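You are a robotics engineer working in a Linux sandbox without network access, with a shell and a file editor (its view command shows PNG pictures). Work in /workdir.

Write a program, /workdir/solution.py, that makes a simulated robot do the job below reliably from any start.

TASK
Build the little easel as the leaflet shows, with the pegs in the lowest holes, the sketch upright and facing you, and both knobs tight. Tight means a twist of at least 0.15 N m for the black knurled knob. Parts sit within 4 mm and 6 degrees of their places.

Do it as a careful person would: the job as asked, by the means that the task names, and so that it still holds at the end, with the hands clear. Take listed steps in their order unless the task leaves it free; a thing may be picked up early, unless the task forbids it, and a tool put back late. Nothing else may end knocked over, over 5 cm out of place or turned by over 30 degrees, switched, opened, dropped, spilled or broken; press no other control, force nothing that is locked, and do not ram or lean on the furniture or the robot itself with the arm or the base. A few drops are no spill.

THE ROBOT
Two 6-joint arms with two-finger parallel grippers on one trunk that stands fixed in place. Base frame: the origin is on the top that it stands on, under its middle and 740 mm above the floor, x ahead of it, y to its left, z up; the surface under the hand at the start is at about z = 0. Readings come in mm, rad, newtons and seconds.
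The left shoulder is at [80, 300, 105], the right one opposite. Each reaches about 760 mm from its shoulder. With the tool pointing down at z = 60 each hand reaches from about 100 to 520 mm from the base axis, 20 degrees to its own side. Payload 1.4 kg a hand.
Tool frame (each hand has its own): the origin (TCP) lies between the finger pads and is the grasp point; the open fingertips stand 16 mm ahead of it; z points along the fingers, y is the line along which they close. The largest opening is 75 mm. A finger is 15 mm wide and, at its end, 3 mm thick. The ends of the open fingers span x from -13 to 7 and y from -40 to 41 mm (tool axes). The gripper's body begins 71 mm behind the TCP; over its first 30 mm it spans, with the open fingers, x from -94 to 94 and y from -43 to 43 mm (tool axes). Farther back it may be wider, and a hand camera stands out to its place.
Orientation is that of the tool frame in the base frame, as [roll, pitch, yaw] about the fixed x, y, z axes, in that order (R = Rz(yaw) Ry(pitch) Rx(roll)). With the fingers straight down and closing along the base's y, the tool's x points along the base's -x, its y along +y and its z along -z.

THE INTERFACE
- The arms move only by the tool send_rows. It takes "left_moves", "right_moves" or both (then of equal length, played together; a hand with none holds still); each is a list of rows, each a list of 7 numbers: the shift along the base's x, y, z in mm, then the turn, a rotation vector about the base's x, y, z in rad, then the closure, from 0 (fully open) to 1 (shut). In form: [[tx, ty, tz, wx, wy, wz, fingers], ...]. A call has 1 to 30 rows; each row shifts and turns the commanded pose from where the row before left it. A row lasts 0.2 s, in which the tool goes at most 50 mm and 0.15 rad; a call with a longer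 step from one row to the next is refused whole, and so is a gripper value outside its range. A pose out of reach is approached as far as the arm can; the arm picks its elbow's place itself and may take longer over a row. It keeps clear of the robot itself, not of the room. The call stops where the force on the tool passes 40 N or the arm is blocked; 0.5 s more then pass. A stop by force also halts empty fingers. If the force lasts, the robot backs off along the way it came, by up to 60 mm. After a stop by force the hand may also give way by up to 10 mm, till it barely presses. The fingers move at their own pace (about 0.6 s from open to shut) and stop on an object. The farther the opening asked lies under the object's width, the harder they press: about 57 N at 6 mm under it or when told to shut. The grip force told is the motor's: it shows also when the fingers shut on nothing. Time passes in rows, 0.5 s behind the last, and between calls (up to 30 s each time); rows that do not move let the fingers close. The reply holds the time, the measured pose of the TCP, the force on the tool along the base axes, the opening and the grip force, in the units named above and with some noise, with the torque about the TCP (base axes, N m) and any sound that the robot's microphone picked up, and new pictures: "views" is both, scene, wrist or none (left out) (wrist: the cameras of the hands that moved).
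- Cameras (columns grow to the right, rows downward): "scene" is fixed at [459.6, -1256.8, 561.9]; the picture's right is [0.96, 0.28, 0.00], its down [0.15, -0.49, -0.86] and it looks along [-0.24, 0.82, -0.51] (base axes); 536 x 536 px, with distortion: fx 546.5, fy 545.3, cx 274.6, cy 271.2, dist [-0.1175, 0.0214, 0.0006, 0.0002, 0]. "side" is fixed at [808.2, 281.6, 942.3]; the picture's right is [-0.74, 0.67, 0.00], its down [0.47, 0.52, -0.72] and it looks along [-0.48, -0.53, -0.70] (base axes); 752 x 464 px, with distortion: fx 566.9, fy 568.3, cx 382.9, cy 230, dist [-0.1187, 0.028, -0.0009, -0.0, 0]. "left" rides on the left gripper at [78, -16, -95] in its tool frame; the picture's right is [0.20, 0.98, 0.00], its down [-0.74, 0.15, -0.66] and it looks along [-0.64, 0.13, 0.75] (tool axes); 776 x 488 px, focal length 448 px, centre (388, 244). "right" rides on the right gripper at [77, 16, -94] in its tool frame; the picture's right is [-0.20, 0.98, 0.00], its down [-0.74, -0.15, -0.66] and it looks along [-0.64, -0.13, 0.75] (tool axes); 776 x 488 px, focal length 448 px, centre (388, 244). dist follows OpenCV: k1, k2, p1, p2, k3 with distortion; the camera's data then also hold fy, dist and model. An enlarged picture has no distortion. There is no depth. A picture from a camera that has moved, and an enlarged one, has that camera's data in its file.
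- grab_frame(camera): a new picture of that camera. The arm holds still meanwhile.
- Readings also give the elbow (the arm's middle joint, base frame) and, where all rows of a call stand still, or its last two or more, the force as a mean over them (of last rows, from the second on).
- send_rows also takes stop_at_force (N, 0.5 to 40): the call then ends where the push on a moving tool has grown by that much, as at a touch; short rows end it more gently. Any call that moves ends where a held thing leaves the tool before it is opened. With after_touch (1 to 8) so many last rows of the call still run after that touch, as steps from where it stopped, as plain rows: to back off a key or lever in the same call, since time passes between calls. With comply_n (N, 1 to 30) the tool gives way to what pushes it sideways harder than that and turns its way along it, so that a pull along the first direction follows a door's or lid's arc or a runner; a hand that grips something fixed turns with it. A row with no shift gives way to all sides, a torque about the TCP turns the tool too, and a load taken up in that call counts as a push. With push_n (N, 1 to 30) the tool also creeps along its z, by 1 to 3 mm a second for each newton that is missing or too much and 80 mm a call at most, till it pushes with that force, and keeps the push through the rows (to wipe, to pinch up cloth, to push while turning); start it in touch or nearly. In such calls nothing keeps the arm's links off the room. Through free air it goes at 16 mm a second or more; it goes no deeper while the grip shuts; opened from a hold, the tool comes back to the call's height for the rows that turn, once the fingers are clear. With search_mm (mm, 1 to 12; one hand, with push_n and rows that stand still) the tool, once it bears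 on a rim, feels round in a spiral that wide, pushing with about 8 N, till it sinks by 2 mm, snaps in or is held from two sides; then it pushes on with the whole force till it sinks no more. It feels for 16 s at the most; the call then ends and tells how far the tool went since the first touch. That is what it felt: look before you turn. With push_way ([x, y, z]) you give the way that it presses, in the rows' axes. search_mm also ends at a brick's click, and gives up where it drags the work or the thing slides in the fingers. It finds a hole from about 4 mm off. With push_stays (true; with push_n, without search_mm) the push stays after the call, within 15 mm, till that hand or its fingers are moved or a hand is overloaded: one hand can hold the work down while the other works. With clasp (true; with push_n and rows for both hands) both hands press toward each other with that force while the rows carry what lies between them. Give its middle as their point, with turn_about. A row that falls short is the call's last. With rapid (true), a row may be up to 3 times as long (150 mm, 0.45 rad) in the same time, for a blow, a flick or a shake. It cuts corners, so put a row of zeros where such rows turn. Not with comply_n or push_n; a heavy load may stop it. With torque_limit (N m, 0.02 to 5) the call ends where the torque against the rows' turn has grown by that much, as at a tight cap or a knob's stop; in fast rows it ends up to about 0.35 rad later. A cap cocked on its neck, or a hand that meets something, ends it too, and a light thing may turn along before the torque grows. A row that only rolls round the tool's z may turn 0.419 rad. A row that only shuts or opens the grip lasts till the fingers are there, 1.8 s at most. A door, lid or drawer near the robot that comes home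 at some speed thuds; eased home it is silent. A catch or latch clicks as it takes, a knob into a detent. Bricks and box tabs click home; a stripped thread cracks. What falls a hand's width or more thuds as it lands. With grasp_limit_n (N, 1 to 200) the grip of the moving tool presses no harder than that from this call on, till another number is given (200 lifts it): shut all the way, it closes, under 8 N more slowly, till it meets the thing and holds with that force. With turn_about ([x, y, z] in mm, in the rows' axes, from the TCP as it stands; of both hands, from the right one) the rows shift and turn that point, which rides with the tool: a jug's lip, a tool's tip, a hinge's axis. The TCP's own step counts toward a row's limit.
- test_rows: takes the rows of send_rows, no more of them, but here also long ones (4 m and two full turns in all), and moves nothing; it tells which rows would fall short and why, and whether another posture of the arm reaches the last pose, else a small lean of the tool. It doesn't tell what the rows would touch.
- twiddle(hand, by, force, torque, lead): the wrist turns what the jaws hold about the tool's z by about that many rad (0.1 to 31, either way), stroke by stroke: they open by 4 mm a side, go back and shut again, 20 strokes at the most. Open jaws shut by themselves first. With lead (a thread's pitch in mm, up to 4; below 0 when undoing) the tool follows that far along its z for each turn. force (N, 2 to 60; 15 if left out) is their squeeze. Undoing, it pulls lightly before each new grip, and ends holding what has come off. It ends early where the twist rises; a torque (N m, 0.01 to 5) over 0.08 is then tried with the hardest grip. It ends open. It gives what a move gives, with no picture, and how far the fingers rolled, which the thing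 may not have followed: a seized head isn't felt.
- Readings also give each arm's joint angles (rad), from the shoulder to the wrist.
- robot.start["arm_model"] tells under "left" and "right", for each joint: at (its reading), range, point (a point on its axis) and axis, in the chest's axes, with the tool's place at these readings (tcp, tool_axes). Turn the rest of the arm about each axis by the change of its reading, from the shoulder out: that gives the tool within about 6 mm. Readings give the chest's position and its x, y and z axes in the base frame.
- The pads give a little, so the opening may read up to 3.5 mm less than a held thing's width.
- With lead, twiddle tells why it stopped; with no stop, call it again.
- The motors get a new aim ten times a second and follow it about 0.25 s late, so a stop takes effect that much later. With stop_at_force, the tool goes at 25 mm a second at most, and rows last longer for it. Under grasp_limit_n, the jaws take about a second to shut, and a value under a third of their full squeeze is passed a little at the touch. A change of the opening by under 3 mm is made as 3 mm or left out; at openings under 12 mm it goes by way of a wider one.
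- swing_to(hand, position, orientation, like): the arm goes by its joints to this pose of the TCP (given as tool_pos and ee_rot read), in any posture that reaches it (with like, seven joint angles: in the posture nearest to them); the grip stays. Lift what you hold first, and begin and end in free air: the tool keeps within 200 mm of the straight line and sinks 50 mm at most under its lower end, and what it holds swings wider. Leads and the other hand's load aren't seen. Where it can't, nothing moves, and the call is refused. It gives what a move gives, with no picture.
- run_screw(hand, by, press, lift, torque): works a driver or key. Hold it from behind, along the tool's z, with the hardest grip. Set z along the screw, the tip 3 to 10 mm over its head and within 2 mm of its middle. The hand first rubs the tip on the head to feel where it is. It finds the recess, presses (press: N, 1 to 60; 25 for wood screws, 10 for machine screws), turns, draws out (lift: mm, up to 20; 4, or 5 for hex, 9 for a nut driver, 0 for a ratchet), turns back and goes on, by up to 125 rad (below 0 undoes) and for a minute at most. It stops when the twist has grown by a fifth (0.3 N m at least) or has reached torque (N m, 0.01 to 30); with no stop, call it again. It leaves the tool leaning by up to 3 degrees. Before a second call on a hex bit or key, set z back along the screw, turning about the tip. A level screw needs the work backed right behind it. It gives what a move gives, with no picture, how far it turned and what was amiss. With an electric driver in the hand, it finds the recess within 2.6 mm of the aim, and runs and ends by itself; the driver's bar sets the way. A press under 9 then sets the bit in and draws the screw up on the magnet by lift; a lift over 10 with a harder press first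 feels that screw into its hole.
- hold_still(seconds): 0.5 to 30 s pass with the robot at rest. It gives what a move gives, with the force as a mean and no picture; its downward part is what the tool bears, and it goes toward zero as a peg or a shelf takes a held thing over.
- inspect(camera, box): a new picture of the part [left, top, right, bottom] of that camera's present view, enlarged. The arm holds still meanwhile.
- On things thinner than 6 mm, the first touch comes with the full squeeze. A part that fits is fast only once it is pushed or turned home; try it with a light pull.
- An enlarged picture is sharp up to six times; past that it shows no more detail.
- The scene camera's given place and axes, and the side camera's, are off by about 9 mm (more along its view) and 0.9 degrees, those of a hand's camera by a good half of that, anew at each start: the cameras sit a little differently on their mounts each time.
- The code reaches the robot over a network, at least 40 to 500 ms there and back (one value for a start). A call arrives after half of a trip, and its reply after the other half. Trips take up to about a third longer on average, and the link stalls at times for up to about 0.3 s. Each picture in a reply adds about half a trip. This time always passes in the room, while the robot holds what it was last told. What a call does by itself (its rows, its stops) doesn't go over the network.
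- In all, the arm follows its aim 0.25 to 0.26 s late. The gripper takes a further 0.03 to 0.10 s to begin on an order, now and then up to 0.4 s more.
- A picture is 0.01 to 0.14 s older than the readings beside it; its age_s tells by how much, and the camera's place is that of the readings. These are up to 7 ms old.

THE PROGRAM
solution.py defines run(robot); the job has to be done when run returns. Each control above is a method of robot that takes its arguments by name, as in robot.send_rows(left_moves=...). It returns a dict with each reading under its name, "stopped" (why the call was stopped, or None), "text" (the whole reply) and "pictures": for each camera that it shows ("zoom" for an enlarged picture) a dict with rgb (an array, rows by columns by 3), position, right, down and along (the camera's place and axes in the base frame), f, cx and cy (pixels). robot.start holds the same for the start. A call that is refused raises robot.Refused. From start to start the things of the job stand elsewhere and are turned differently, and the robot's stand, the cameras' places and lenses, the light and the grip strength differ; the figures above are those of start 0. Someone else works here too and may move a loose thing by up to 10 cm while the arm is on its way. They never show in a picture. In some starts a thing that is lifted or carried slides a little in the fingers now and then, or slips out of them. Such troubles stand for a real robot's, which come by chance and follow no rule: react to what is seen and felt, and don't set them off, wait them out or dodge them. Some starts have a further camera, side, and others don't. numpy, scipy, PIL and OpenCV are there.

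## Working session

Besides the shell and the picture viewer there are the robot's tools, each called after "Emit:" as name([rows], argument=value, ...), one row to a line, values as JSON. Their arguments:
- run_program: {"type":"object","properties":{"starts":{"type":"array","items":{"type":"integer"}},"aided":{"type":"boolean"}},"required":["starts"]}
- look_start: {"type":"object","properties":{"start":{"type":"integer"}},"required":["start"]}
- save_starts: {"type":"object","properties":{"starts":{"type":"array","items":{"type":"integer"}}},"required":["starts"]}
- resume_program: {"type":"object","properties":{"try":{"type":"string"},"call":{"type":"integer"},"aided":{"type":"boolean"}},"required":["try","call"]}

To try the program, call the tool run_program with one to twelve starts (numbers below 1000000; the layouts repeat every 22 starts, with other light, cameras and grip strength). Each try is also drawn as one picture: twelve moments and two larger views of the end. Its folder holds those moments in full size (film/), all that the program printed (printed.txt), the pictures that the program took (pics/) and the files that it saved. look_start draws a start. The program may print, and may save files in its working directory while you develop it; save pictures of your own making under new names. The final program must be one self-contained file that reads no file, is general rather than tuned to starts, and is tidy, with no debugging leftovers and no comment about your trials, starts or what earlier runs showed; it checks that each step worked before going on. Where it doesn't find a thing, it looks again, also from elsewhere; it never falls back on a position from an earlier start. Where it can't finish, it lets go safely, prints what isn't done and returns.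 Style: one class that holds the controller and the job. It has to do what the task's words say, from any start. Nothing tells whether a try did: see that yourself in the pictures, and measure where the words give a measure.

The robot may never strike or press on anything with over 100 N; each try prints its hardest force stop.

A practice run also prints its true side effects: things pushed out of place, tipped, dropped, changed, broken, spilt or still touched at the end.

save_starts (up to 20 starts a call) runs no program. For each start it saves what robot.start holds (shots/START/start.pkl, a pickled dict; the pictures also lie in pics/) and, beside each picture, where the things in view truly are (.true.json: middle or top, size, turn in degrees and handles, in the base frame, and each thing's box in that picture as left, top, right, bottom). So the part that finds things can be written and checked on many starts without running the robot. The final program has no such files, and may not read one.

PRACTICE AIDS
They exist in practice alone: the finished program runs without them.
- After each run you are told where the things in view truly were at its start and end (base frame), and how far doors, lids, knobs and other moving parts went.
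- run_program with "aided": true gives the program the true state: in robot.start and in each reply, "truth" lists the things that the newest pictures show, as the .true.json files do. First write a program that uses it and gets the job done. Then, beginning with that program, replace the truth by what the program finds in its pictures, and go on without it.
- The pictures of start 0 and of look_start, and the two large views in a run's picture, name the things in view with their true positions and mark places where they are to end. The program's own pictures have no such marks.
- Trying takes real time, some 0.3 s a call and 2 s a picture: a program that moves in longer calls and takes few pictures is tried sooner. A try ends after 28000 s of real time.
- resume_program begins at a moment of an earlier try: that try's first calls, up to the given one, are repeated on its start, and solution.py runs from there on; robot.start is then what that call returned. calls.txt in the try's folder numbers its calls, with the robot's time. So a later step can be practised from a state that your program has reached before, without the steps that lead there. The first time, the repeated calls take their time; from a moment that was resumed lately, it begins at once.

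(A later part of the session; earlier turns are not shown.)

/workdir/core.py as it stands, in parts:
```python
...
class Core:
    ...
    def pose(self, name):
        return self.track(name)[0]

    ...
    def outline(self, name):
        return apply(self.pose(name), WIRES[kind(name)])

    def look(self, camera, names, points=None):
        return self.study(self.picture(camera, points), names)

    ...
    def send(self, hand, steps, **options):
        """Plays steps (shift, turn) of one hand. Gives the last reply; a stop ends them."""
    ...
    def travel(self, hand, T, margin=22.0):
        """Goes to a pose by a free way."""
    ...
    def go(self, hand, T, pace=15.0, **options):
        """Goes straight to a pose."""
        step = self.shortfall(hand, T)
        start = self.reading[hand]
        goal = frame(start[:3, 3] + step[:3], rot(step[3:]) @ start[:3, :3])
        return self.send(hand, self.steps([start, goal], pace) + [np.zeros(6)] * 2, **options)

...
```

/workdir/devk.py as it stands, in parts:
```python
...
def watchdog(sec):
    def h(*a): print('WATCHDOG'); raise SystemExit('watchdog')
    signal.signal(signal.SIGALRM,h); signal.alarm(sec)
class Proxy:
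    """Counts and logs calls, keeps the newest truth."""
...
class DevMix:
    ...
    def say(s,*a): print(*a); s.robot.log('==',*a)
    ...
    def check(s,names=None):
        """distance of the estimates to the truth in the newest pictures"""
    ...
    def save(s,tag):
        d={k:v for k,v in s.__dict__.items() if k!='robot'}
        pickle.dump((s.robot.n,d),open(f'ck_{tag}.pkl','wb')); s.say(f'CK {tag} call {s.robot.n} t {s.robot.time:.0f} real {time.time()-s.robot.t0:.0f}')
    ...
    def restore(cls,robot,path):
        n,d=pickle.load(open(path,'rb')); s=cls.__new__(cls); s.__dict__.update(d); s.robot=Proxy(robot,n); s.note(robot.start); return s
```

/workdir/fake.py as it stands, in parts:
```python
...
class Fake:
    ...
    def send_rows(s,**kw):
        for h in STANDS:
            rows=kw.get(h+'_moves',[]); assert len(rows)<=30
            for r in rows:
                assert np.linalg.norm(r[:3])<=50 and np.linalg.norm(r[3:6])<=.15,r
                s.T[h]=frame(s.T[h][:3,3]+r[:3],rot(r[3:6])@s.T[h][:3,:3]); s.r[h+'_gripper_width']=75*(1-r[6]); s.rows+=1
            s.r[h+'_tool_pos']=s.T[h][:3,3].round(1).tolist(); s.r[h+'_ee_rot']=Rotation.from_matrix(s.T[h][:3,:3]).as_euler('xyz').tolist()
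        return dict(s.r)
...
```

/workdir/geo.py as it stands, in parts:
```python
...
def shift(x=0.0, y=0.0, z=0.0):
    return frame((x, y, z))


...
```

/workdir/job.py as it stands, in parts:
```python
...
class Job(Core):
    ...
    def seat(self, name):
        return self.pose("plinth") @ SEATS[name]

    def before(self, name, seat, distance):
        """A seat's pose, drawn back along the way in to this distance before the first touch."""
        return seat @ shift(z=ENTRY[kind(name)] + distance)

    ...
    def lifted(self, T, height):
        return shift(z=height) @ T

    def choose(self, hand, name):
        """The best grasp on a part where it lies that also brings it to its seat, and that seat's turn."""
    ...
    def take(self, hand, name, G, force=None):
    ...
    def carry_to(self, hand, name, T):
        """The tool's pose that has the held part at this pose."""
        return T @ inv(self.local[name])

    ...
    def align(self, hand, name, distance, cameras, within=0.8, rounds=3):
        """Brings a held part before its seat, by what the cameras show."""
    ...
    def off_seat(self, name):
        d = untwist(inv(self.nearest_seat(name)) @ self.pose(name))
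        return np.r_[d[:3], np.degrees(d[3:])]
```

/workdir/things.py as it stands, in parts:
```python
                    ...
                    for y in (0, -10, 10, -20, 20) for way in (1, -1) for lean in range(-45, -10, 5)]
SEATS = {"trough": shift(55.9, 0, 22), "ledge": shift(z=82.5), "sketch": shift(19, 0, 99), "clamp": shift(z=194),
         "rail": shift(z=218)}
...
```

```bash
cd /workdir; cat job.py solution.py devk.py fake.py fk2.py ov.py
```

```text
from core import *

ORDER = ["trough", "upright 1", "upright 2", "brace 1", "brace 2", "peg 1", "peg 2", "ledge", "sketch", "clamp", "rail",
         "knob 1", "knob 2"]
ENTRY = {"trough": 6, "upright": 20, "brace": 10, "peg": 31, "ledge": 135.5, "sketch": 7.5, "clamp": 24, "rail": 24, "knob": 10}
ALIKE = {"trough": 2, "upright": 2, "rail": 2, "peg": 24, "knob": 24}
RESTING = spread([1.0, 1.0, 0.3], [0.1, 0.1, 1.0])


class Job(Core):
    def other(self, hand):
        return "left" if hand == "right" else "right"

    def seat(self, name):
        return self.pose("plinth") @ SEATS[name]

    def before(self, name, seat, distance):
        """A seat's pose, drawn back along the way in to this distance before the first touch."""
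        return seat @ shift(z=ENTRY[kind(name)] + distance)

    def seats(self, name):
        count = ALIKE.get(kind(name), 1)
        return [self.seat(name) @ turn(Z, 360 * i / count) for i in range(count)]

    def nearest_seat(self, name):
        return min(self.seats(name), key=lambda seat: gap(seat, self.pose(name))[1])

    def lifted(self, T, height):
        return shift(z=height) @ T

    def choose(self, hand, name):
        """The best grasp on a part where it lies that also brings it to its seat, and that seat's turn."""
        T, width = self.pose(name), WIDTHS[kind(name)]
        here = self.obstacles(hand, [name, self.other(hand)])
        options = [(cost, G) for cost, G in GRASPS[kind(name)] if (T @ G)[2, 2] < -0.3 and abs((T @ G)[2, 1]) < 0.3]
        options = self.rate(hand, options, [(T, width + 14, here), (self.lifted(T, 45), width, here)], 1000)
        ranked = []
        for seat in self.seats(name):
            stations = [(self.before(name, seat, 15), width, here), (seat, width + 8, here)]
            ranked += [(cost, G, inv(self.seat(name)) @ seat) for cost, G in self.rate(hand, options, stations, 12)[:1]] if options else []
        if not ranked:
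            raise Setback(f"no grasp on the {name} suits")
        return min(ranked, key=lambda item: item[0])[1:]

    def company(self, name):
        """A part and the things that help to place it in a picture."""
        T = self.pose(name)
        near = [n for n in ("plinth", "holder") if n != name and gap(self.pose(n), T)[0] < 220]
        return near + [name]

    def take(self, hand, name, G, force=None):
        width = WIDTHS[kind(name)]
        self.closure[hand] = 1 - min(width + 24, 75) / 75
        self.travel(hand, self.lifted(self.pose(name) @ G @ shift(z=-25), 30))
        if not self.look(hand, self.company(name))[name]:
            raise Setback(f"the {name} is not where it was")
        self.closure[hand] = 1 - (width + 14) / 75
        self.go(hand, self.lifted(self.pose(name) @ G, 22))
        self.look(hand, self.company(name))
        self.settle(hand, self.lifted(self.pose(name) @ G, 22), 1.5, 2)
        self.go(hand, self.pose(name) @ G, 8)
        self.settle(hand, self.pose(name) @ G, 1.2, 3)
        self.clasp(hand, name, G, force)

    def clasp(self, hand, name, G, force=None):
        """Shuts the fingers on a part, which then lies between the pads."""
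        width = WIDTHS[kind(name)]
        if not -4.5 < self.grip(hand, 0, force) - width < 2:
            raise Setback(f"the fingers missed the {name}")
        self.attach(name, hand)
        self.loosen(name, spread([1, 2, 1], [2, 1.5, 2]), G)
        A = adjoint(inv(G))
        self.absorb(hand, name, inv(G), A.T @ np.diag(spread([30, 0.3, 30], [0.5, 30, 0.5]) ** -2) @ A)

    def carry_to(self, hand, name, T):
        """The tool's pose that has the held part at this pose."""
        return T @ inv(self.local[name])

    def release(self, hand, name, parent, doubt, more=9):
        self.attach(name, parent)
        self.loosen(name, doubt)
        self.grip(hand, WIDTHS[kind(name)] + more)

    # ------------------------------------------------------------ the plinth

    def floor_room(self, poses):
        """For each pose of the plinth, how near it comes to anything else."""
        names = [n for n in self.known() if not self.rides(n, "plinth")]
        points = np.concatenate([self.outline(n) for n in names] + [skin(corners(15, 105, -400, -200, 0, 5), 15)])
        points = points[points[:, 2] < 32, :2]
        local = np.einsum("nji,nmj->nmi", poses[:, :2, :2], points - poses[:, None, :2, 3]) - [6.5, 0]
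        return (np.abs(local) - [76.5, 100]).max(2).min(1)

    def work_pose(self):
        """Where the plinth is to stand so that both arms reach all of the easel, and the way there."""
        now = self.pose("plinth")
        start = np.array([*now[:2, 3], heading(now)])
        goals = [(abs(reach - 315) / 25 + abs(pan - 12) / 10 + abs(front - 69) / 4,
                  np.array([*apply(flat(*STANDS["right"][:2], pan), reach * X)[:2], pan + front]))
                 for reach in range(280, 371, 10) for pan in range(-8, 40, 4) for front in (61, 65, 69, 73)]
        room = self.floor_room(np.array([flat(*goal) for _, goal in goals]))
        order = np.argsort([cost + 60 / max(r, 0.1) for (cost, _), r in zip(goals, room)])
        share, ways = np.linspace(0, 1, 17)[:, None], []
        for i in order[:6]:
            for _ in range(40):
                middle = (start + goals[i][1]) / 2 + self.random.normal(size=3) * [35, 35, 25] * (len(ways) % 40 > 0)
                way = np.array([flat(*p) for p in (1 - share) ** 2 * start + 2 * share * (1 - share) * middle + share ** 2 * goals[i][1]])
                least = (self.floor_room(way) + 30 * (1 - share[:, 0]) ** 8).min()
                ways.append((goals[i][0] + 60 / max(room[i], 0.1) + 0.3 * max(18 - least, 0) + np.abs(middle * 2 - start - goals[i][1]).sum() / 300, way, least))
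        return min(ways, key=lambda item: item[0])[1:]

    def drag(self, way):
        """Pinches the plinth between a slot and its side and slides it along these poses."""
        hand, width = "right", 35.7
        options = [(abs(lean + 10) / 20, tipped((-28, side * 82.2, 22), -Z, flip * Y, lean))
                   for side in (1, -1) for flip in (1, -1) for lean in (0, -10, -20)]
        obstacles = self.obstacles(hand, ["plinth", "trough"])
        ranked = self.rate(hand, options, [(T, width + 6, obstacles) for T in way[::4]])
        if not ranked:
            raise Setback("the plinth cannot be pinched")
        G = ranked[0][1]
        self.closure[hand] = 1 - (width + 4.5) / 75
        self.travel(hand, self.lifted(self.pose("plinth") @ G, 50))
        self.look(hand, ["plinth"])
        self.go(hand, self.lifted(self.pose("plinth") @ G, 12))
        self.look(hand, ["plinth"])
        self.settle(hand, self.lifted(self.pose("plinth") @ G, 10), 0.8, 4)
        self.go(hand, self.pose("plinth") @ G, 5)
        self.settle(hand, self.pose("plinth") @ G, 1.2, 2)
        self.log("pinch off", untwist(inv(G) @ self.relation("plinth", hand)[0]))
        if abs(self.grip(hand, 0) - width) > 4:
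            raise Setback("the fingers missed the plinth")
        self.attach("plinth", hand)
        poses = [self.as_read(hand, joints(hand, self.carry_to(hand, "plinth", T))) for T in way]
        self.send(hand, self.steps(poses, 9) + [np.zeros(6)] * 2)
        self.log("drag off", untwist(inv(way[-1]) @ self.pose("plinth")))
        self.go(hand, self.carry_to(hand, "plinth", way[-1]))
        self.grip(hand, width + 4)
        T = self.pose("plinth")
        self.believe("plinth", None, flat(*T[:2, 3], heading(T)), spread([5, 5, 0.3], [0.1, 0.1, 3]))
        self.go(hand, self.lifted(self.pose(hand), 50))
        self.look(hand, ["plinth", "trough"])

    def align(self, hand, name, distance, cameras, within=0.8, rounds=3):
        """Brings a held part before its seat, by what the cameras show."""
        for _ in range(rounds):
            points = apply(self.before(name, self.nearest_seat(name), 0), corners(-45, 45, -45, 45, -15, 50))
            for camera in cameras:
                self.look(camera, ["plinth", name], None if camera == hand else points)
            goal = self.before(name, self.nearest_seat(name), distance)
            miss = untwist(inv(goal) @ self.pose(name))
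            self.log("align", name, miss[:3], np.degrees(miss[3:]), "sd", self.doubt("plinth", name))
            if np.hypot(*miss[:2]) < within and abs(miss[2]) < 3:
                return
            self.settle(hand, self.carry_to(hand, name, goal), 0.6, 3, self.local[name][:3, 3])

    def off_seat(self, name):
        d = untwist(inv(self.nearest_seat(name)) @ self.pose(name))
        return np.r_[d[:3], np.degrees(d[3:])]
import sys; sys.path.insert(0,'/workdir')
from devk import *
from job import *
class B(DevMix,Job): pass
def run(robot):
    watchdog(900)
    b=B(Proxy(robot)); b.from_truth()
    for h in STANDS: b.see_fingers(make_view(robot.start['pictures'][h])|{'camera':h})
    names=['plinth','holder','sketch','upright 1','upright 2','trough','ledge','clamp','rail','brace 1','brace 2','peg 1','peg 2','knob 1','knob 2']
    for c in b.fixed: b.look(c,names,np.r_[b.outline('plinth'),b.outline('holder')])
    home=b.pose('left')
    for h,n in(('right','plinth'),('left','holder')):
        for az in (0,100,200) if h=='right' else (0,120):
            tw=apply(turn(Z,az),[.8,0,1])
            b.travel(h,b.viewpoint(h,b.outline(n),260,tw,skip=n),35)
            b.look(h,[n]+[m for m in names if m!=n])
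    b.travel('left',home)
    b.save('cal')
    h,n='right','trough'
    G,_=b.choose(h,n); b.take(h,n,G,25)
    b.go(h,b.lifted(b.pose(h),45)); b.look(h,[n])
    b.travel(h,b.carry_to(h,n,b.before(n,b.seat(n)@_,20)))
    b.align(h,n,4,[h,'scene'])
    b.go(h,b.carry_to(h,n,b.nearest_seat(n)@shift(z=-2)),4); b.say('trough',b.off_seat(n))
    b.release(h,n,'plinth',spread(1.5,1.5)); b.go(h,b.lifted(b.pose(h),50)); b.look(h,['plinth',n]); b.say('trough',b.off_seat(n)); b.check(['plinth','trough'])
    b.save('trough')
    way,least=b.work_pose(); b.say('way',way[-1][:2,3],heading(way[-1]),least)
    b.drag(way); b.check(['plinth','trough'])
    b.save('drag')
import sys,os,pickle,signal,time,copy
from core import *
from show import draw
np.set_printoptions(precision=2,suppress=True,linewidth=200)
def watchdog(sec):
    def h(*a): print('WATCHDOG'); raise SystemExit('watchdog')
    signal.signal(signal.SIGALRM,h); signal.alarm(sec)
class Proxy:
    """Counts and logs calls, keeps the newest truth."""
    def __init__(s,robot,n=0):
        s._r=robot; s.start=robot.start; s.Refused=robot.Refused; s.n=n; s.truth={}; s.t0=time.time(); s.time=robot.start.get('time_s',0)
        s.f=open('log.txt','w'); s.take(robot.start)
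    def take(s,r):
        if r.get('truth'): s.last_truth=r['truth']
    def log(s,*a): print(*a,file=s.f,flush=True)
    def __getattr__(s,name):
        fn=getattr(s._r,name)
        def call(**kw):
            r=fn(**kw); s.n+=1; s.take(r); s.time=r.get('time_s',s.time); s.last=r
            if name=='send_rows':
                for h in STANDS:
                    if h+'_moves' in kw:
                        m=np.array(kw[h+'_moves']); o={k:(np.round(v,2).tolist() if not isinstance(v,(str,bool)) else v) for k,v in kw.items() if 'moves' not in k}
                        s.log(f'#{s.n} t{s.time:.0f} {h[0]} {len(m)}r',m[:,:3].sum(0).round(1),np.degrees(m[:,3:6].sum(0)).round(1),'c%.2f'%m[-1,6],o or '','->',np.array(r[h+'_tool_pos']),'F',np.array(r[h+'_force']),'T',np.array(r[h+'_ft_torque']),'w',r[h+'_gripper_width'],'g',r[h+'_grasp_force'],r['stopped'] or '')
                extra=[l for l in r['text'].split('\n') if not l.startswith(('left_','right_','time_s','chest')) and l.strip()]
                if extra: s.log('   TEXT',' | '.join(extra)[:400])
            else: s.log(f'#{s.n}',name,kw)
            return r
        return call
TRUE={'easel plinth':'plinth','easel upright':'upright','easel brace':'brace','ledge peg':'peg','dust trough':'trough','easel ledge':'ledge','cornfield sketch':'sketch','dark clamp bar':'clamp','easel top rail':'rail','black knurled knob':'knob'}
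def centre(k):
    w=WIRES[k]; c=(w.min(0)+w.max(0))/2
    if k=='plinth': c[2]=14
    return c
def true_poses(things):
    out={};cnt={}
    for t in things:
        k=TRUE.get(t['name'])
        if k in(None,'brace','peg'): continue
        c=t['centre']; T=flat(c[0],c[1],t['yaw']-90)
        if k=='upright': T=T@LYING
        else: T=T@shift(-centre(k)[0])
        if k=='sketch': k='holder'
        if k in('upright','knob'): cnt[k]=cnt.get(k,0)+1; k=f'{k} {cnt[k]}'
        out[k]=T
    return out
class DevMix:
    def trace(s,view,name,found):
        eye=s.eye(view['camera']); T=s.relation(eye,name)[0]; k=kind(name)
        d=untwist(inv(T@frame(centre(k)))@found['pose']@frame(centre(k)))
        s.robot.log(f"   see {view['camera']} {name}: share {found['share']:.2f} n {found['pieces']} odds {found.get('odds',0):.1f} d",d[:3].round(1),np.degrees(d[3:]).round(1))
        if 'im' not in view: view['im']=view['rgb'].copy()
        oth=moved({'solids':s.screens(view['camera'],name)},inv(s.pose(eye)))['solids']
        draw(view,[(SHAPES[k],found['pose'],oth)],view['im'],(255,0,0) if found['share']>.55 else (255,255,0))
        os.makedirs('ov',exist_ok=True); cv2.imwrite(f"ov/{s.robot.n:04d}_{view['camera']}.jpg",view['im'][:,:,::-1])
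    def log(s,*a): s.robot.log(*a)
    def say(s,*a): print(*a); s.robot.log('==',*a)
    def from_truth(s):
        for k,T in true_poses(s.robot.last_truth).items(): s.believe(k,None,T,spread([3,3,.3],[.1,.1,2]))
        for k,T in STOWED.items(): s.believe(k,'holder',T,spread([.5,.5,.2],1.))
    def check(s,names=None):
        """distance of the estimates to the truth in the newest pictures"""
        out=[]
        for n in names or s.known():
            k=kind(n); c=apply(s.pose(n),centre(k)); ts=[t for t in s.robot.last_truth if TRUE.get(t['name'])==k]
            if ts:
                t=min(ts,key=lambda t:np.linalg.norm(c-t['centre'])); loc=apply(inv(s.pose('plinth')),t['centre'])
                out.append(f"{n} err{(c-t['centre']).round(1)} inplinth{loc.round(1)} yaw{t['yaw']} tilt{t['tilt']}")
        s.say('; '.join(out))
    def save(s,tag):
        d={k:v for k,v in s.__dict__.items() if k!='robot'}
        pickle.dump((s.robot.n,d),open(f'ck_{tag}.pkl','wb')); s.say(f'CK {tag} call {s.robot.n} t {s.robot.time:.0f} real {time.time()-s.robot.t0:.0f}')
    @classmethod
    def restore(cls,robot,path):
        n,d=pickle.load(open(path,'rb')); s=cls.__new__(cls); s.__dict__.update(d); s.robot=Proxy(robot,n); s.note(robot.start); return s
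"""Kinematics-only stand-in for the robot, to test planning code offline."""
from devk import *
class Fake:
    class Refused(Exception): pass
    def __init__(s,k):
        import json
        s.start=pickle.load(open(f'/workdir/shots/{k}/start.pkl','rb')); th={}
        for c in('scene','side','right','left'):
            f=f'/workdir/shots/{k}/pics/000_{c}.true.json'
            if os.path.exists(f):
                for t in json.load(open(f))['things']: th[t['name'],tuple(t['centre'])]=t
        s.start['truth']=list(th.values()); s.r={k:v for k,v in s.start.items() if k not in('pictures','truth')}; s.r['text']=''
        s.T={h:frame(s.r[h+'_tool_pos'],Rotation.from_euler('xyz',s.r[h+'_ee_rot']).as_matrix()) for h in STANDS}; s.rows=0; s.pics=0
    def send_rows(s,**kw):
        for h in STANDS:
            rows=kw.get(h+'_moves',[]); assert len(rows)<=30
            for r in rows:
                assert np.linalg.norm(r[:3])<=50 and np.linalg.norm(r[3:6])<=.15,r
                s.T[h]=frame(s.T[h][:3,3]+r[:3],rot(r[3:6])@s.T[h][:3,:3]); s.r[h+'_gripper_width']=75*(1-r[6]); s.rows+=1
            s.r[h+'_tool_pos']=s.T[h][:3,3].round(1).tolist(); s.r[h+'_ee_rot']=Rotation.from_matrix(s.T[h][:3,:3]).as_euler('xyz').tolist()
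        return dict(s.r)
    def grab_frame(s,camera,name=None):
        p=dict(s.start['pictures'][camera]); s.pics+=1
        if camera in STANDS:
            C=s.T[camera]@MOUNTS[camera]; p.update(position=C[:3,3],right=C[:3,0],down=C[:3,1],along=C[:3,2],rgb=np.full_like(p['rgb'],100))
        return {'pictures':{name or camera:p},'stopped':None,'text':''}
    def inspect(s,camera,box): return s.grab_frame(camera,'zoom')
if __name__=='__main__':
    import solution
    os.makedirs('/tmp/fk',exist_ok=True); os.chdir('/tmp/fk')
    for k in sys.argv[1:]:
        f=Fake(int(k)); t=time.time(); solution.run(f); print('start',k,'rows',f.rows,'pics',f.pics,'cpu %.0f'%(time.time()-t))
"""Offline run with perfect seeing and gripping."""
from fake import *
import job,solution
def study(s,view,names): return {n:True for n in names}
job.Job.study=study
g0=job.Job.grip
def grip(s,hand,width,force=None):
    g0(s,hand,width,force)
    if width==0:
        n=min(s.known(),key=lambda n:np.linalg.norm(s.outline(n)-s.pose(hand)[:3,3],axis=1).min()+(8 if n=='holder' else 0)); w=WIDTHS.get(kind(n),35.7)
        s.closure[hand]=1-w/75; s.width[hand]=w
    return s.width[hand]
job.Job.grip=grip
os.makedirs('/tmp/fk',exist_ok=True); os.chdir('/tmp/fk')
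for k in sys.argv[1:]:
    f=Fake(int(k)); t=time.time(); solution.run(f); print('start',k,'rows',f.rows,'pics',f.pics,'cpu %.0f'%(time.time()-t))
import sys,glob,cv2
from show import grid
run=sys.argv[1]; a,b=int(sys.argv[2]),int(sys.argv[3]); cols=int(sys.argv[4]) if len(sys.argv)>4 else 3
fs=[f for f in sorted(glob.glob(f'/workdir/runs/{run}/ov/*.jpg')) if a<=int(f.split('/')[-1][:4])<=b]
if len(sys.argv)>5: fs=[f for f in fs if any(k in f.split('/')[-1] for k in sys.argv[5].split(','))]
grid([cv2.imread(f)[:,:,::-1] for f in fs],cols,scale=min(1,1560/776/cols),labels=[f.split('/')[-1][:-4] for f in fs]); print(len(fs))
```

View /workdir/start0/pics/000_scene.png

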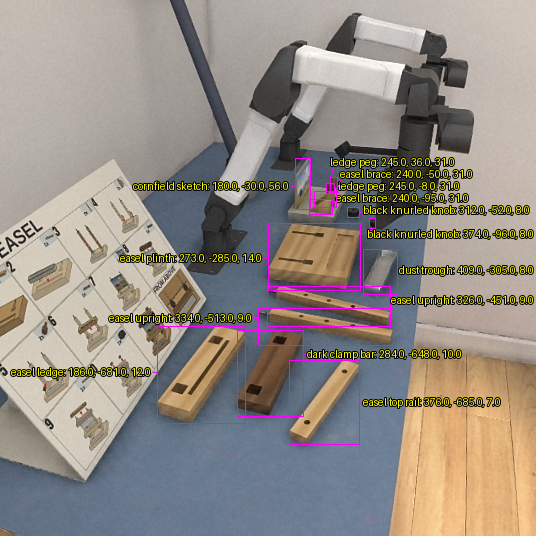

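View /workdir/start0/pics/000_side.png

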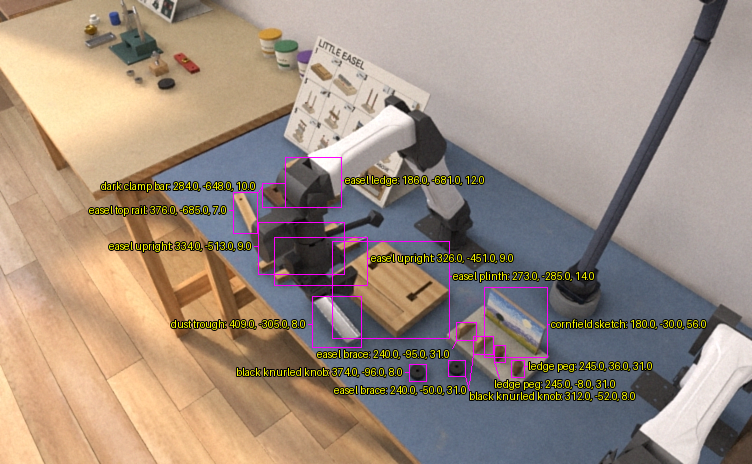

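```bash
cd /workdir; ls runs runs/012_start0; grep -v "TEXT right joints" runs/012_start0/log.txt | sed -n 150,330p | cut -c1-230
```

```text
runs:
003_start8
004_start4
005_start8
006_start0
007_start0
008_start9
009_start0
009_start3
010_start0
010_start3
011_start0
011_start5
012_start0

runs/012_start0:
calls.txt
ck_cal.pkl
ck_drag.pkl
ck_trough.pkl
film
film.png
log.txt
ov
pics
printed.txt
solution.py
#31 t70 r 4r [  0.7   3.5 -16.4] [1.  0.3 0.6] c1.00  -> [ 323.5 -283.9   61.2] F [-2.  -1.   0.8] T [-0.05  0.   -0.08] w 33.3 g 21.4 
#32 t72 r 3r [ 1.9 -1.5 -2.3] [ 0.4 -0.5 -0.1] c1.00  -> [ 325.8 -284.3   58.9] F [1.9 1.3 1. ] T [-0.08  0.06 -0.05] w 33.3 g 21.0 
#33 t73 r 3r [-0.4 -1.3  0. ] [-0.1 -0.  -0.3] c1.00  -> [ 325.7 -285.9   58.6] F [-0.8 -0.5  0.4] T [-0.05  0.05 -0.02] w 33.3 g 21.3 
#34 grab_frame {'camera': 'right'}
   see right plinth: share 1.00 n 117 odds 1.1 d [ 0.1  0.5 -0.3] [ 0.1 -0.1 -0.1]
   see right trough: share 0.98 n 46 odds 0.7 d [-0.1  0.  -0.1] [-0. -0.  0.]
#35 inspect {'camera': 'scene', 'box': [296, 200, 386, 289]}
   see scene plinth: share 0.98 n 161 odds 1.2 d [ 0.1  0.4 -0.3] [0. 0. 0.]
   see scene trough: share 0.91 n 70 odds 0.9 d [ 0.1 -0.3 -0.2] [ 0.1 -0.2  0. ]
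align trough [ 0.17  1.43 -0.05] [-0.2  -0.27  0.09] sd [0.14 0.49 0.29]
#36 t75 r 3r [-0.   1.6  0.1] [-0.2 -0.3 -0.1] c1.00  -> [ 325.5 -284.3   57.3] F [ 3.5 -0.4  1. ] T [-0.04  0.08  0.03] w 33.3 g 21.3 
#37 t76 r 3r [-0.1 -1.2  1.4] [ 0.  -0.3 -0.5] c1.00  -> [ 325.4 -285.4   57.6] F [ 2.9  1.5 -0.9] T [-0.01  0.03  0.02] w 33.3 g 20.8 
#38 t77 r 3r [ 0.  -0.2  1.1] [ 0.  -0.3 -0.1] c1.00  -> [ 326.  -285.4   58.8] F [3.7 0.9 0.5] T [-0.01  0.06  0.05] w 33.3 g 20.7 
#39 grab_frame {'camera': 'right'}
   see right plinth: share 1.00 n 115 odds 1.0 d [0.2 0.4 0.3] [-0.  -0.2 -0. ]
   see right trough: share 0.98 n 46 odds 0.6 d [-0.1 -0.  -0.1] [-0. -0. -0.]
#40 inspect {'camera': 'scene', 'box': [296, 200, 386, 289]}
   see scene plinth: share 0.98 n 162 odds 1.0 d [ 0.1  0.3 -0.2] [ 0.  0. -0.]
   see scene trough: share 0.89 n 70 odds 0.8 d [ 0.1 -0.1 -0.2] [ 0.  -0.1  0. ]
align trough [ 0.02  1.05 -0.1 ] [-0.22 -0.04  0.09] sd [0.13 0.45 0.27]
#41 t79 r 3r [-0.1  1.2  0.1] [-0.2 -0.1 -0.1] c1.00  -> [ 325.3 -282.8   59.1] F [ 3.5 -0.3 -0.2] T [0.02 0.06 0.07] w 33.3 g 20.8 
#42 t80 r 3r [ 0.3 -2.6 -0.2] [-0.  -0.1  0. ] c1.00  -> [ 325.3 -284.5   59.2] F [ 4.3  2.6 -0.2] T [0.01 0.06 0.  ] w 33.3 g 21.5 
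#43 t82 r 3r [ 0.3 -1.  -0.3] [-0.1 -0.1  0.4] c1.00  -> [ 324.8 -286.1   59.4] F [4.5 1.7 0.8] T [0.04 0.06 0.01] w 33.3 g 20.9 
#44 t83 r 6r [  0.7   0.6 -12.6] [-0.   0.   0.5] c1.00  -> [ 325.1 -287.    50.9] F [ 0.3  2.  13.8] T [ 0.22  0.23 -0.05] w 33.3 g 21.0 
== trough [ 0.41  1.43  2.06  0.22  0.25 -0.38]
#45 t84 r 1r [0. 0. 0.] [0. 0. 0.] c0.43 {'grasp_limit_n': 200} -> [ 327.1 -287.3   48. ] F [-0.6  1.8  2.2] T [-0.04  0.03 -0.04] w 43.3 g 0.1 
#46 t86 r 6r [-0.1  0.  50. ] [ 0. -0. -0.] c0.43  -> [ 328.4 -286.7   96.1] F [ 0.7  0.6 -3.4] T [ 0.03 -0.09 -0.05] w 43.3 g 0.0 
#47 grab_frame {'camera': 'right'}
   see right plinth: share 1.00 n 111 odds 0.8 d [0.3 0.2 0.5] [ 0.  -0.2  0.1]
   see right trough: share 0.94 n 48 odds 1.5 d [-1.   0.6  0.6] [1.7 0.6 0.4]
== trough [-0.52  2.48  2.36  1.92  0.7  -0.01]
== plinth err[-0.6  1.2 -0. ] inplinth[ 7.1 -1.3 14. ] yaw92.0 tilt0; trough err[-1.8  2.8 -1.7] inplinth[58.  -5.1 34. ] yaw-88.0 tilt2
== CK trough call 47 t 86 real 112
== way [ 379.22 -277.68] 73.0 25.22230186967741
#48 t100 r 18r [-92.2  81.6  -7.8] [ 12.7 -13.1 -89. ] c0.46  -> [ 233.9 -205.3   88.9] F [3.8 0.9 2.4] T [-0.01  0.1   0.06] w 40.3 g 0.1 
#49 grab_frame {'camera': 'right'}
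   see right plinth: share 1.00 n 171 odds 3.8 d [0.5 2.7 2. ] [ 0.1 -0.1  0. ]
#50 t101 r 5r [  2.7   1.6 -37.4] [-0.1 -0.8 -0.9] c0.46  -> [ 235.9 -204.2   52.1] F [2.  0.7 1.4] T [0.03 0.07 0.04] w 40.3 g 0.1 
#51 grab_frame {'camera': 'right'}
   see right plinth: share 0.94 n 154 odds 2.1 d [0.2 1.  0.5] [-0.  -0.1 -0.1]
#52 t103 r 3r [ 0.3  0.6 -2.7] [-0.2  0.1  0.1] c0.46  -> [ 236.6 -203.9   49.5] F [-0.9 -0.4  1.2] T [0.01 0.1  0.03] w 40.3 g 0.0 
#53 t104 r 5r [ -0.2  -0.  -10.3] [0.1 0.1 0.2] c0.46  -> [ 237.4 -203.    39.6] F [0.1 0.7 2. ] T [-0.05  0.1   0.  ] w 40.3 g 0.2 
#54 t106 r 3r [-1.3 -1.1 -0.8] [-0.1  0.2  0.2] c0.46  -> [ 235.3 -204.    38.1] F [4.  1.2 0.7] T [0.   0.06 0.02] w 40.3 g 0.0 
pinch off [0.82 0.38 0.41 0.   0.   0.  ]
#55 t107 r 1r [0. 0. 0.] [0. 0. 0.] c1.00 {'grasp_limit_n': 200} -> [ 235.6 -203.8   37.9] F [-4.2 -3.4  0. ] T [ 0.38 -0.11  0.04] w 35.5 g 57.3 
#56 t113 r 30r [ 51.4 -76.4   1.2] [-2.8  4.  66.6] c1.00  -> [ 277.4 -286.8   37.6] F [-4.6 -1.2  0.1] T [-0.03  0.29 -0.36] w 35.5 g 56.6 
#57 t115 r 4r [ 7.2 -6.5  0.1] [-0.1  0.3  4.5] c1.00  -> [ 287.7 -292.4   38.3] F [-5.9 -0.5 -0.6] T [-0.1  -0.11 -0.31] w 35.5 g 57.5 
drag off [-9.53  4.88 -2.7   0.02  0.02 -0.04]
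#58 t116 r 3r [6.8 4.  0.6] [ 0.9 -1.2  2.1] c1.00  -> [ 292.4 -289.4   38.2] F [-6.6 -2.3  0.5] T [-0.08 -0.03 -0.32] w 35.5 g 56.9 
#59 t117 r 1r [0. 0. 0.] [0. 0. 0.] c0.47 {'grasp_limit_n': 200} -> [ 295.6 -285.8   38.2] F [-3.  -0.8 -1.4] T [-0.07  0.07 -0.01] w 39.6 g 0.3 
#60 t118 r 6r [-0.1  0.  50.1] [ 0. -0.  0.] c0.47  -> [ 302.8 -283.5   87.5] F [-0.7 -1.7 -2.4] T [ 0.06 -0.05 -0.04] w 39.2 g 0.0 
#61 grab_frame {'camera': 'right'}
   see right plinth: share 0.98 n 146 odds 2.2 d [-9.5  0.6  1.4] [-0.3 -0.1 -1.8]
   see right trough: share 0.94 n 49 odds 2.0 d [0.4 1.8 1.2] [-0.1 -1.3 -0.1]
== plinth err[-3.4  4.4  0. ] inplinth[ 3.4 -4.6 14. ] yaw162.0 tilt0; trough err[-4.7  5.3 -0.4] inplinth[ 52.3 -10.1  33.9] yaw-19.0 tilt2
== CK drag call 61 t 118 real 161
```

```bash
cd /workdir; cp solution.py drv_drag.py; cat > solution.py <<'EOF'
import sys; sys.path.insert(0,'/workdir')
from devk import *
def run(robot):
    watchdog(300)
    r=Proxy(robot,43)
    z=[0]*6+[1]
    def show(x): print([l for l in x['text'].split('\n') if not l.startswith(('left_','chest','right_j','right_el'))])
    show(r.send_rows(right_moves=[[0,0,-2,0,0,0,1]]*2+[z]*2))
    show(r.send_rows(right_moves=[z]*3,push_n=8,push_way=[0,0,-1],search_mm=4))
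    show(r.send_rows(right_moves=[z]*3))
    show(r.send_rows(right_moves=[z]*5,comply_n=1))
    show(r.send_rows(right_moves=[[0]*6+[.43]]))
    show(r.send_rows(right_moves=[[0,0,10,0,0,0,.43]]*5,views='both'))
    print([t for t in r.last_truth if t['name'] in('dust trough','easel plinth')])
EOF
cat runs/012_start0/calls.txt | sed -n 38,48p | cut -c1-200
```

```text
38 77.2 s send_rows
39 77.3 s grab_frame
40 77.7 s inspect
41 79.3 s send_rows
42 80.5 s send_rows
43 81.7 s send_rows
44 83.4 s send_rows
45 84.4 s send_rows
46 86.2 s send_rows
47 86.3 s grab_frame
48 99.5 s send_rows
```

Emit:
resume_program(try="012_start0", call=43, aided=true)

```text
start 0: the program ran to its end; ended at 106 s after 6 calls; force stops 0; side effects: none; picture: runs/013_start0/film.png
truly, at the start (base frame, mm): easel plinth middle [273.0, -285.0, 14.0], turned 92.0 degrees; easel upright middle [326.0, -451.0, 9.0], turned 82.0 degrees; easel brace middle [240.0, -95.0, 31.0], turned 90.0 degrees; ledge peg middle [245.0, -8.0, 31.0], turned 90.0 degrees; easel upright middle [334.0, -513.0, 9.0], turned 88.0 degrees; easel brace middle [240.0, -50.0, 31.0], turned 90.0 degrees; ledge peg middle [245.0, 36.0, 31.0], turned 90.0 degrees; dust trough middle [409.0, -305.0, 8.0], turned 84.0 degrees; easel ledge middle [186.0, -681.0, 12.0], turned 86.0 degrees; cornfield sketch middle [180.0, -30.0, 56.0], turned 90.0 degrees; dark clamp bar middle [284.0, -648.0, 10.0], turned 88.0 degrees; easel top rail middle [376.0, -685.0, 7.0], turned 75.0 degrees; black knurled knob middle [374.0, -96.0, 8.0], turned 114.0 degrees; black knurled knob middle [312.0, -52.0, 8.0], turned 95.0 degrees
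truly, at the end (base frame, mm): easel plinth middle [273.0, -285.0, 14.0], turned 92.0 degrees; easel upright middle [326.0, -451.0, 9.0], turned 82.0 degrees; easel brace middle [240.0, -95.0, 31.0], turned 90.0 degrees; ledge peg middle [245.0, -8.0, 31.0], turned 90.0 degrees; easel upright middle [334.0, -513.0, 9.0], turned 88.0 degrees; easel brace middle [240.0, -50.0, 31.0], turned 90.0 degrees; ledge peg middle [245.0, 36.0, 31.0], turned 90.0 degrees; dust trough middle [322.0, -283.0, 31.0], turned -88.0 degrees; easel ledge middle [186.0, -681.0, 12.0], turned 86.0 degrees; cornfield sketch middle [180.0, -30.0, 56.0], turned 90.0 degrees; dark clamp bar middle [284.0, -648.0, 10.0], turned 88.0 degrees; easel top rail middle [376.0, -685.0, 7.0], turned 75.0 degrees; black knurled knob middle [374.0, -96.0, 8.0], turned 114.0 degrees; black knurled knob middle [312.0, -52.0, 8.0], turned 95.0 degrees
['time_s: 83.0', 'right_tool_pos: [325.6, -286.1, 56.5]', 'right_ee_rot: [-3.101, -0.042, -1.52]', 'right_force: [-0.1, 1.7, 1.2]', 'right_mean force: [0.75, 1.4, 1.47]', 'right_ft_torque: [0.05, 0.08, -0.04]', 'right_gripper_width: 33.3', 'right_grasp_force: 20.6', "right joints allow a turn about the tool's z of: [3.665, -0.524]"]
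['time_s: 100.4', 'right_tool_pos: [324.0, -281.9, 47.9]', 'right_ee_rot: [-3.084, -0.057, -1.517]', 'right_force: [3.4, 5.0, 9.8]', 'right_mean force: [0.12, 0.68, 9.24]', 'right_ft_torque: [-0.05, 0.26, -0.05]', 'right_gripper_width: 33.3', 'right_grasp_force: 21.4', "right joints allow a turn about the tool's z of: [3.665, -0.524]", 'the right tool went since the first touch: [-0.8, 4.6, -3.5]']
['time_s: 101.6', 'right_tool_pos: [324.0, -281.9, 47.9]', 'right_ee_rot: [-3.084, -0.057, -1.517]', 'right_force: [3.6, 3.1, 10.7]', 'right_mean force: [2.97, 4.32, 10.98]', 'right_ft_torque: [0.02, 0.31, -0.04]', 'right_gripper_width: 33.3', 'right_grasp_force: 21.0', "right joints allow a turn about the tool's z of: [3.665, -0.524]"]
['time_s: 103.1', 'right_tool_pos: [324.0, -281.9, 47.8]', 'right_ee_rot: [-3.084, -0.056, -1.517]', 'right_force: [2.4, 3.0, 11.0]', 'right_mean force: [2.69, 3.9, 10.88]', 'right_ft_torque: [-0.04, 0.29, -0.07]', 'right_gripper_width: 33.3', 'right_grasp_force: 20.8', "right joints allow a turn about the tool's z of: [3.665, -0.524]"]
['time_s: 103.9', 'right_tool_pos: [327.3, -281.7, 48.2]', 'right_ee_rot: [-3.075, -0.058, -1.515]', 'right_force: [-1.4, 1.5, 8.6]', 'right_mean force: [-0.24, 1.7, 9.33]', 'right_ft_torque: [0.07, 0.22, -0.08]', 'right_gripper_width: 43.3', 'right_grasp_force: 0.2', "right joints allow a turn about the tool's z of: [3.665, -0.524]"]
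['time_s: 105.5', 'right_tool_pos: [323.4, -280.4, 92.2]', 'right_ee_rot: [-3.096, -0.049, -1.512]', 'right_force: [1.2, -0.3, -3.1]', 'right_ft_torque: [-0.04, -0.06, 0.01]', 'right_gripper_width: 43.3', 'right_grasp_force: 0.0', "right joints allow a turn about the tool's z of: [3.665, -0.524]"]
[{'name': 'easel plinth', 'centre': [273.0, -285.0, 14.0], 'size': [200.0, 153.0, 28.0], 'yaw': 92.0, 'tilt': 0, 'foot_top_z': [0.0, 28.0]}, {'name': 'dust trough', 'centre': [322.0, -283.0, 31.0], 'size': [150.0, 34.0, 16.0], 'yaw': -88.0, 'tilt': 0, 'foot_top_z': [23.0, 39.0]}]
```

```bash
cd /workdir; python3 - <<'EOF'
import re
s=open('devk.py').read()
s=s.replace("""r=fn(**kw); s.n+=1; s.take(r); s.time=r.get('time_s',s.time); s.last=r
""","""t0=time.time(); r=fn(**kw); s.n+=1; s.take(r); s.time=r.get('time_s',s.time); s.last=r; s.spent[name]=s.spent.get(name,0)+time.time()-t0
            pickle.dump((s.n,name,kw,{k:v for k,v in r.items() if k not in('pictures','truth','text')}),s.raw); s.raw.flush()
""")
s=s.replace("s.f=open('log.txt','w');","s.f=open('log.txt','w'); s.raw=open('raw.pkl','wb'); s.spent={};")
s=s.replace("""if not l.startswith(('left_','right_','time_s','chest')) and l.strip()]""","""if not l.startswith(('left_','right_','time_s','chest','left joints','right joints')) and l.strip()]""")
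s=s.replace("""real {time.time()-s.robot.t0:.0f}')""","""real {time.time()-s.robot.t0:.0f} '+' '.join(f'{k[:4]} {v:.0f}' for k,v in s.robot.spent.items()))""")
open('devk.py','w').write(s)
s=open('things.py').read()
s=s.replace('"trough": shift(55.9, 0, 22)','"trough": shift(55.7, 0, 23)')
open('things.py','w').write(s)
s=open('job.py').read()
s=s.replace('"trough": 6,','"trough": 5,')
open('job.py','w').write(s)
EOF
cat > solution.py <<'EOF'
import sys; sys.path.insert(0,'/workdir')
from devk import *
from job import *
class B(DevMix,Job): pass
def run(robot):
    watchdog(600)
    b=B.restore(robot,'/workdir/runs/012_start0/ck_drag.pkl')
    h,n='right','upright 1'
    G,_=b.choose(h,n); b.say('G',G[:3,3],G[:3,2],G[:3,0]); b.take(h,n,G)
    b.go(h,b.lifted(b.pose(h),45)); b.look(h,[n])
    b.travel(h,b.carry_to(h,n,b.before(n,b.seat(n)@_,20)))
    b.align(h,n,4,[h,'scene'],1.2,2)
    b.save('before')
    r=b.send(h,[np.zeros(6)]*2,push_n=12,push_way=[0,0,-1],search_mm=4); b.say('up',b.off_seat(n),r['text'].split('\n')[-1])
    b.look(h,['plinth',n]); b.look('scene',['plinth',n],b.outline(n)); b.say('up',b.off_seat(n)); b.check(['plinth',n])
    b.save('in')
EOF
grep -n "def restore" -A3 devk.py
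```

```text
75:    def restore(cls,robot,path):
76-        n,d=pickle.load(open(path,'rb')); s=cls.__new__(cls); s.__dict__.update(d); s.robot=Proxy(robot,n); s.note(robot.start); return s
```

Emit:
resume_program(try="012_start0", call=61, aided=true)

```text
start 0: the program ran to its end; ended at 162 s after 27 calls; force stops 0; side effects: easel post0 is still touched; picture: runs/014_start0/film.png
truly, at the start (base frame, mm): easel plinth middle [273.0, -285.0, 14.0], turned 92.0 degrees; easel upright middle [326.0, -451.0, 9.0], turned 82.0 degrees; easel brace middle [240.0, -95.0, 31.0], turned 90.0 degrees; ledge peg middle [245.0, -8.0, 31.0], turned 90.0 degrees; easel upright middle [334.0, -513.0, 9.0], turned 88.0 degrees; easel brace middle [240.0, -50.0, 31.0], turned 90.0 degrees; ledge peg middle [245.0, 36.0, 31.0], turned 90.0 degrees; dust trough middle [409.0, -305.0, 8.0], turned 84.0 degrees; easel ledge middle [186.0, -681.0, 12.0], turned 86.0 degrees; cornfield sketch middle [180.0, -30.0, 56.0], turned 90.0 degrees; dark clamp bar middle [284.0, -648.0, 10.0], turned 88.0 degrees; easel top rail middle [376.0, -685.0, 7.0], turned 75.0 degrees; black knurled knob middle [374.0, -96.0, 8.0], turned 114.0 degrees; black knurled knob middle [312.0, -52.0, 8.0], turned 95.0 degrees
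truly, at the end (base frame, mm): easel plinth middle [381.0, -279.0, 14.0], turned 162.0 degrees; easel upright middle [441.0, -306.0, 130.0], turned -18.0 degrees; easel brace middle [240.0, -95.0, 31.0], turned 90.0 degrees; ledge peg middle [245.0, -8.0, 31.0], turned 90.0 degrees; easel upright middle [334.0, -513.0, 9.0], turned 88.0 degrees; easel brace middle [240.0, -50.0, 31.0], turned 90.0 degrees; ledge peg middle [245.0, 36.0, 31.0], turned 90.0 degrees; dust trough middle [401.0, -234.0, 34.0], turned -19.0 degrees; easel ledge middle [186.0, -681.0, 12.0], turned 86.0 degrees; cornfield sketch middle [180.0, -30.0, 56.0], turned 90.0 degrees; dark clamp bar middle [284.0, -648.0, 10.0], turned 88.0 degrees; easel top rail middle [376.0, -685.0, 7.0], turned 75.0 degrees; black knurled knob middle [374.0, -96.0, 8.0], turned 114.0 degrees; black knurled knob middle [312.0, -52.0, 8.0], turned 95.0 degrees
G [ 8.86 -0.   73.87] [-0.87  0.   -0.5 ] [-0.5   0.    0.87]
CK before call 85 t 152 real 62 send 48 grab 9 insp 3
up [-7.34 -1.47  4.75 -1.96  6.25 -0.07] stopped in row 2 (right hand): it sank and bears again, or is held from two sides; the commanded pose is now the measured one
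up [-7.48  0.39  6.95 -2.02  6.51 -0.13]
plinth err[-1.4  3.8 -0.1] inplinth[ 3.3 -2.5 14.1] yaw162.0 tilt0; upright 1 err[-3.8 -0.7  1.1] inplinth[ -3.9 -67.9 130.1] yaw-18.0 tilt3
CK in call 88 t 162 real 87 send 68 grab 11 insp 5
```

```bash
cd /workdir; cat runs/014_start0/log.txt | cut -c1-250; python3 ov.py 014_start0 60 90 3
```

```text
== G [ 8.86 -0.   73.87] [-0.87  0.   -0.5 ] [-0.5   0.    0.87]
#62 t123 r 17r [  56.  -175.1  -14.2] [ 11.4 -20.2 -81.8] c0.44  -> [ 355.5 -459.    73.7] F [-3.4  2.4 -0.6] T [-0.02  0.13  0.01] w 42.5 g 0.1 
#63 grab_frame {'camera': 'right'}
   see right plinth: share 1.00 n 102 odds 3.0 d [-3.7  0.6 -2.8] [ 0.4  0.2 -0.5]
   see right upright 1: share 1.00 n 118 odds 2.3 d [0.2 0.2 2.3] [-0.1  0.1 -0. ]
#64 t125 r 5r [ 12.1  -2.7 -32.2] [ 0.3 -0.1 -1. ] c0.57  -> [ 369.1 -461.1   42.9] F [-0.5 -0.5  2.7] T [0.06 0.06 0.01] w 32.6 g 0.0 
#65 grab_frame {'camera': 'right'}
   see right plinth: share 1.00 n 95 odds 2.3 d [ 1.9  0.5 -1.2] [ 0.1 -0.1  0.2]
   see right upright 1: share 1.00 n 131 odds 1.5 d [ 0.7 -0.   0.7] [0.  0.  0.2]
#66 t126 r 3r [-1.1  1.1 -1.9] [-0.2  0.6  0.1] c0.57  -> [ 369.  -459.8   40.9] F [-1.9 -0.8  2.4] T [0.05 0.07 0.05] w 32.6 g 0.1 
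#67 t128 r 5r [ -1.3   0.  -22. ] [-0.3  0.3  0.1] c0.57  -> [ 366.8 -458.4   19.2] F [-0.2 -0.8  3.2] T [0.04 0.05 0.06] w 32.6 g 0.2 
#68 t129 r 3r [ 1.5 -1.5  0.1] [ 0.1 -0.2  0.1] c0.57  -> [ 366.4 -459.7   18.2] F [-3.9  2.1  4.1] T [-0.03  0.11 -0.04] w 32.2 g 0.0 
#69 t130 r 3r [ 2.1 -0.2  1.3] [-0.2 -0.6  0.4] c0.57  -> [ 369.7 -461.3   19.8] F [-1.8  0.7  1. ] T [ 0.05  0.12 -0.09] w 32.6 g 0.1 
#70 t131 r 3r [-1.2  1.4 -0.3] [0.2 0.2 0.3] c0.57  -> [ 369.9 -461.2   19.9] F [-3.7  2.  -0.6] T [ 0.   -0.04 -0.05] w 32.6 g 0.1 
#71 t132 r 1r [0. 0. 0.] [0. 0. 0.] c1.00 {'grasp_limit_n': 200} -> [ 370.1 -461.1   20. ] F [-5.   2.  -0.2] T [-0.01 -0.02 -0.03] w 17.4 g 56.6 
#72 t134 r 6r [ 0.   0.  45.1] [ 0. -0.  0.] c1.00  -> [ 369.6 -461.1   62.6] F [ 0.2 -0.8 -4.2] T [-0.06 -0.06 -0.04] w 17.4 g 57.2 
#73 grab_frame {'camera': 'right'}
   see right upright 1: share 0.99 n 108 odds 1.2 d [ 0.4 -0.   1.6] [0.2 0.3 0.1]
#74 t141 r 30r [ 53.4 144.2  51.4] [ 92.   32.1 -37.7] c1.00  -> [ 423.5 -319.   112.5] F [-4.9  3.3 -0.3] T [-0.1  0.   0. ] w 17.4 g 56.8 
#75 t144 r 9r [ 4.4 12.2 -3.1] [12.9 19.7 -6.9] c1.00  -> [ 427.8 -305.4  109. ] F [-5.8  4.4 -0.6] T [-0.1  -0.01  0.05] w 17.4 g 56.4 
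#76 grab_frame {'camera': 'right'}
   see right plinth: share 1.00 n 111 odds 1.7 d [-0.4  1.5 -2.2] [0.1 0.2 0.2]
   see right upright 1: share 0.94 n 109 odds 0.3 d [-0.   0.1  0. ] [-0. -0. -0.]
#77 inspect {'camera': 'scene', 'box': [350, 211, 442, 303]}
   see scene plinth: share 0.98 n 97 odds 1.7 d [ 0.6 -0.3 -0. ] [ 0.1  0.  -0.1]
   see scene upright 1: share 0.00 n 0 odds 0.0 d [-0. -0. -0.] [0. 0. 0.]
align upright 1 [ 2.56  3.62 16.57] [ 1.54 -1.28  0.36] sd [0.38 0.26 0.5 ]
#78 t146 r 4r [ -1.7   1.9 -16.7] [ 1.7  1.1 -0.4] c1.00  -> [ 425.5 -304.3   94.2] F [ 0.5 -0.6  2.1] T [-0.1   0.11  0.04] w 17.4 g 57.0 
#79 t147 r 3r [ 1.6  0.2 -0.9] [-0.3 -1.   0.2] c1.00  -> [ 427.3 -304.    92.7] F [-5.4  3.7  0.5] T [-0.13  0.08  0.  ] w 17.4 g 57.1 
#80 t148 r 3r [-0.1 -0.1  0.7] [-0.3 -0.2  0.1] c1.00  -> [ 427.  -303.4   92.6] F [ 1.2 -2.3 -3. ] T [-0.09  0.05  0.01] w 17.4 g 57.3 
#81 grab_frame {'camera': 'right'}
   see right plinth: share 0.98 n 109 odds 1.1 d [-0.6  0.3 -0.4] [-0.1  0.1  0.1]
   see right upright 1: share 0.99 n 109 odds 0.3 d [-0.   0.1 -0. ] [-0. -0. -0.]
#82 inspect {'camera': 'scene', 'box': [350, 211, 442, 303]}
   see scene plinth: share 0.76 n 74 odds 1.1 d [ 0.2  0.  -0. ] [ 0.   0.1 -0.1]
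   see scene upright 1: share 0.00 n 0 odds 0.0 d [-0.  0.  0.] [0. 0. 0.]
align upright 1 [-1.12  0.58 -0.37] [-0.23  0.33  0.06] sd [0.35 0.23 0.44]
#83 t150 r 3r [-1.  -0.5  0.4] [-0.4 -0.1 -0.1] c1.00  -> [ 426.3 -303.5   93.3] F [ 4.  -3.9 -3. ] T [-0.02  0.04  0.03] w 17.4 g 56.6 
#84 t151 r 3r [ 0.7 -0.9  0.1] [-0.   0.4  0.1] c1.00  -> [ 428.8 -304.9   96.1] F [-0.9  1.   0.9] T [-0.03 -0.03 -0.04] w 17.4 g 56.8 
#85 t152 r 3r [-1.7  0.5 -2.6] [0.2 0.7 0. ] c1.00  -> [ 427.6 -305.    94.8] F [-0.5  0.7  0.9] T [-0.01 -0.06 -0.03] w 17.4 g 56.7 
== CK before call 85 t 152 real 62 send 48 grab 9 insp 3
#86 t162 r 2r [0. 0. 0.] [0. 0. 0.] c1.00 {'push_n': 12, 'push_way': [0, 0, -1], 'search_mm': 4} -> [ 427.1 -303.4   73.5] F [-2.7  0.1  2.3] T [-0.04 -0.04 -0.05] w 17.4 g 57.0 stopped in row 2 (right hand): it sank and bears again, or is held from 
   TEXT the right tool went since the first touch: [2.5, -0.8, -14.2] | stopped in row 2 (right hand): it sank and bears again, or is held from two sides; the commanded pose is now the measured one
== up [-7.34 -1.47  4.75 -1.96  6.25 -0.07] stopped in row 2 (right hand): it sank and bears again, or is held from two sides; the commanded pose is now the measured one
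#87 grab_frame {'camera': 'right'}
   see right plinth: share 0.96 n 122 odds 2.0 d [-0.5  1.3 -1.9] [-0.   0.1  0.2]
   see right upright 1: share 0.22 n 104 odds 1.7 d [-0.2  0.3 -0. ] [-0.1 -0.  -0. ]
#88 inspect {'camera': 'scene', 'box': [333, 147, 471, 285]}
   see scene plinth: share 0.92 n 12 odds 0.1 d [-0. -0.  0.] [ 0.  0. -0.]
   see scene upright 1: share 0.12 n 48 odds 0.7 d [-0.1  0.3 -0.2] [-0.1 -0.  -0. ]
== up [-7.48  0.39  6.95 -2.02  6.51 -0.13]
== plinth err[-1.4  3.8 -0.1] inplinth[ 3.3 -2.5 14.1] yaw162.0 tilt0; upright 1 err[-3.8 -0.7  1.1] inplinth[ -3.9 -67.9 130.1] yaw-18.0 tilt3
== CK in call 88 t 162 real 87 send 68 grab 11 insp 5
9
```

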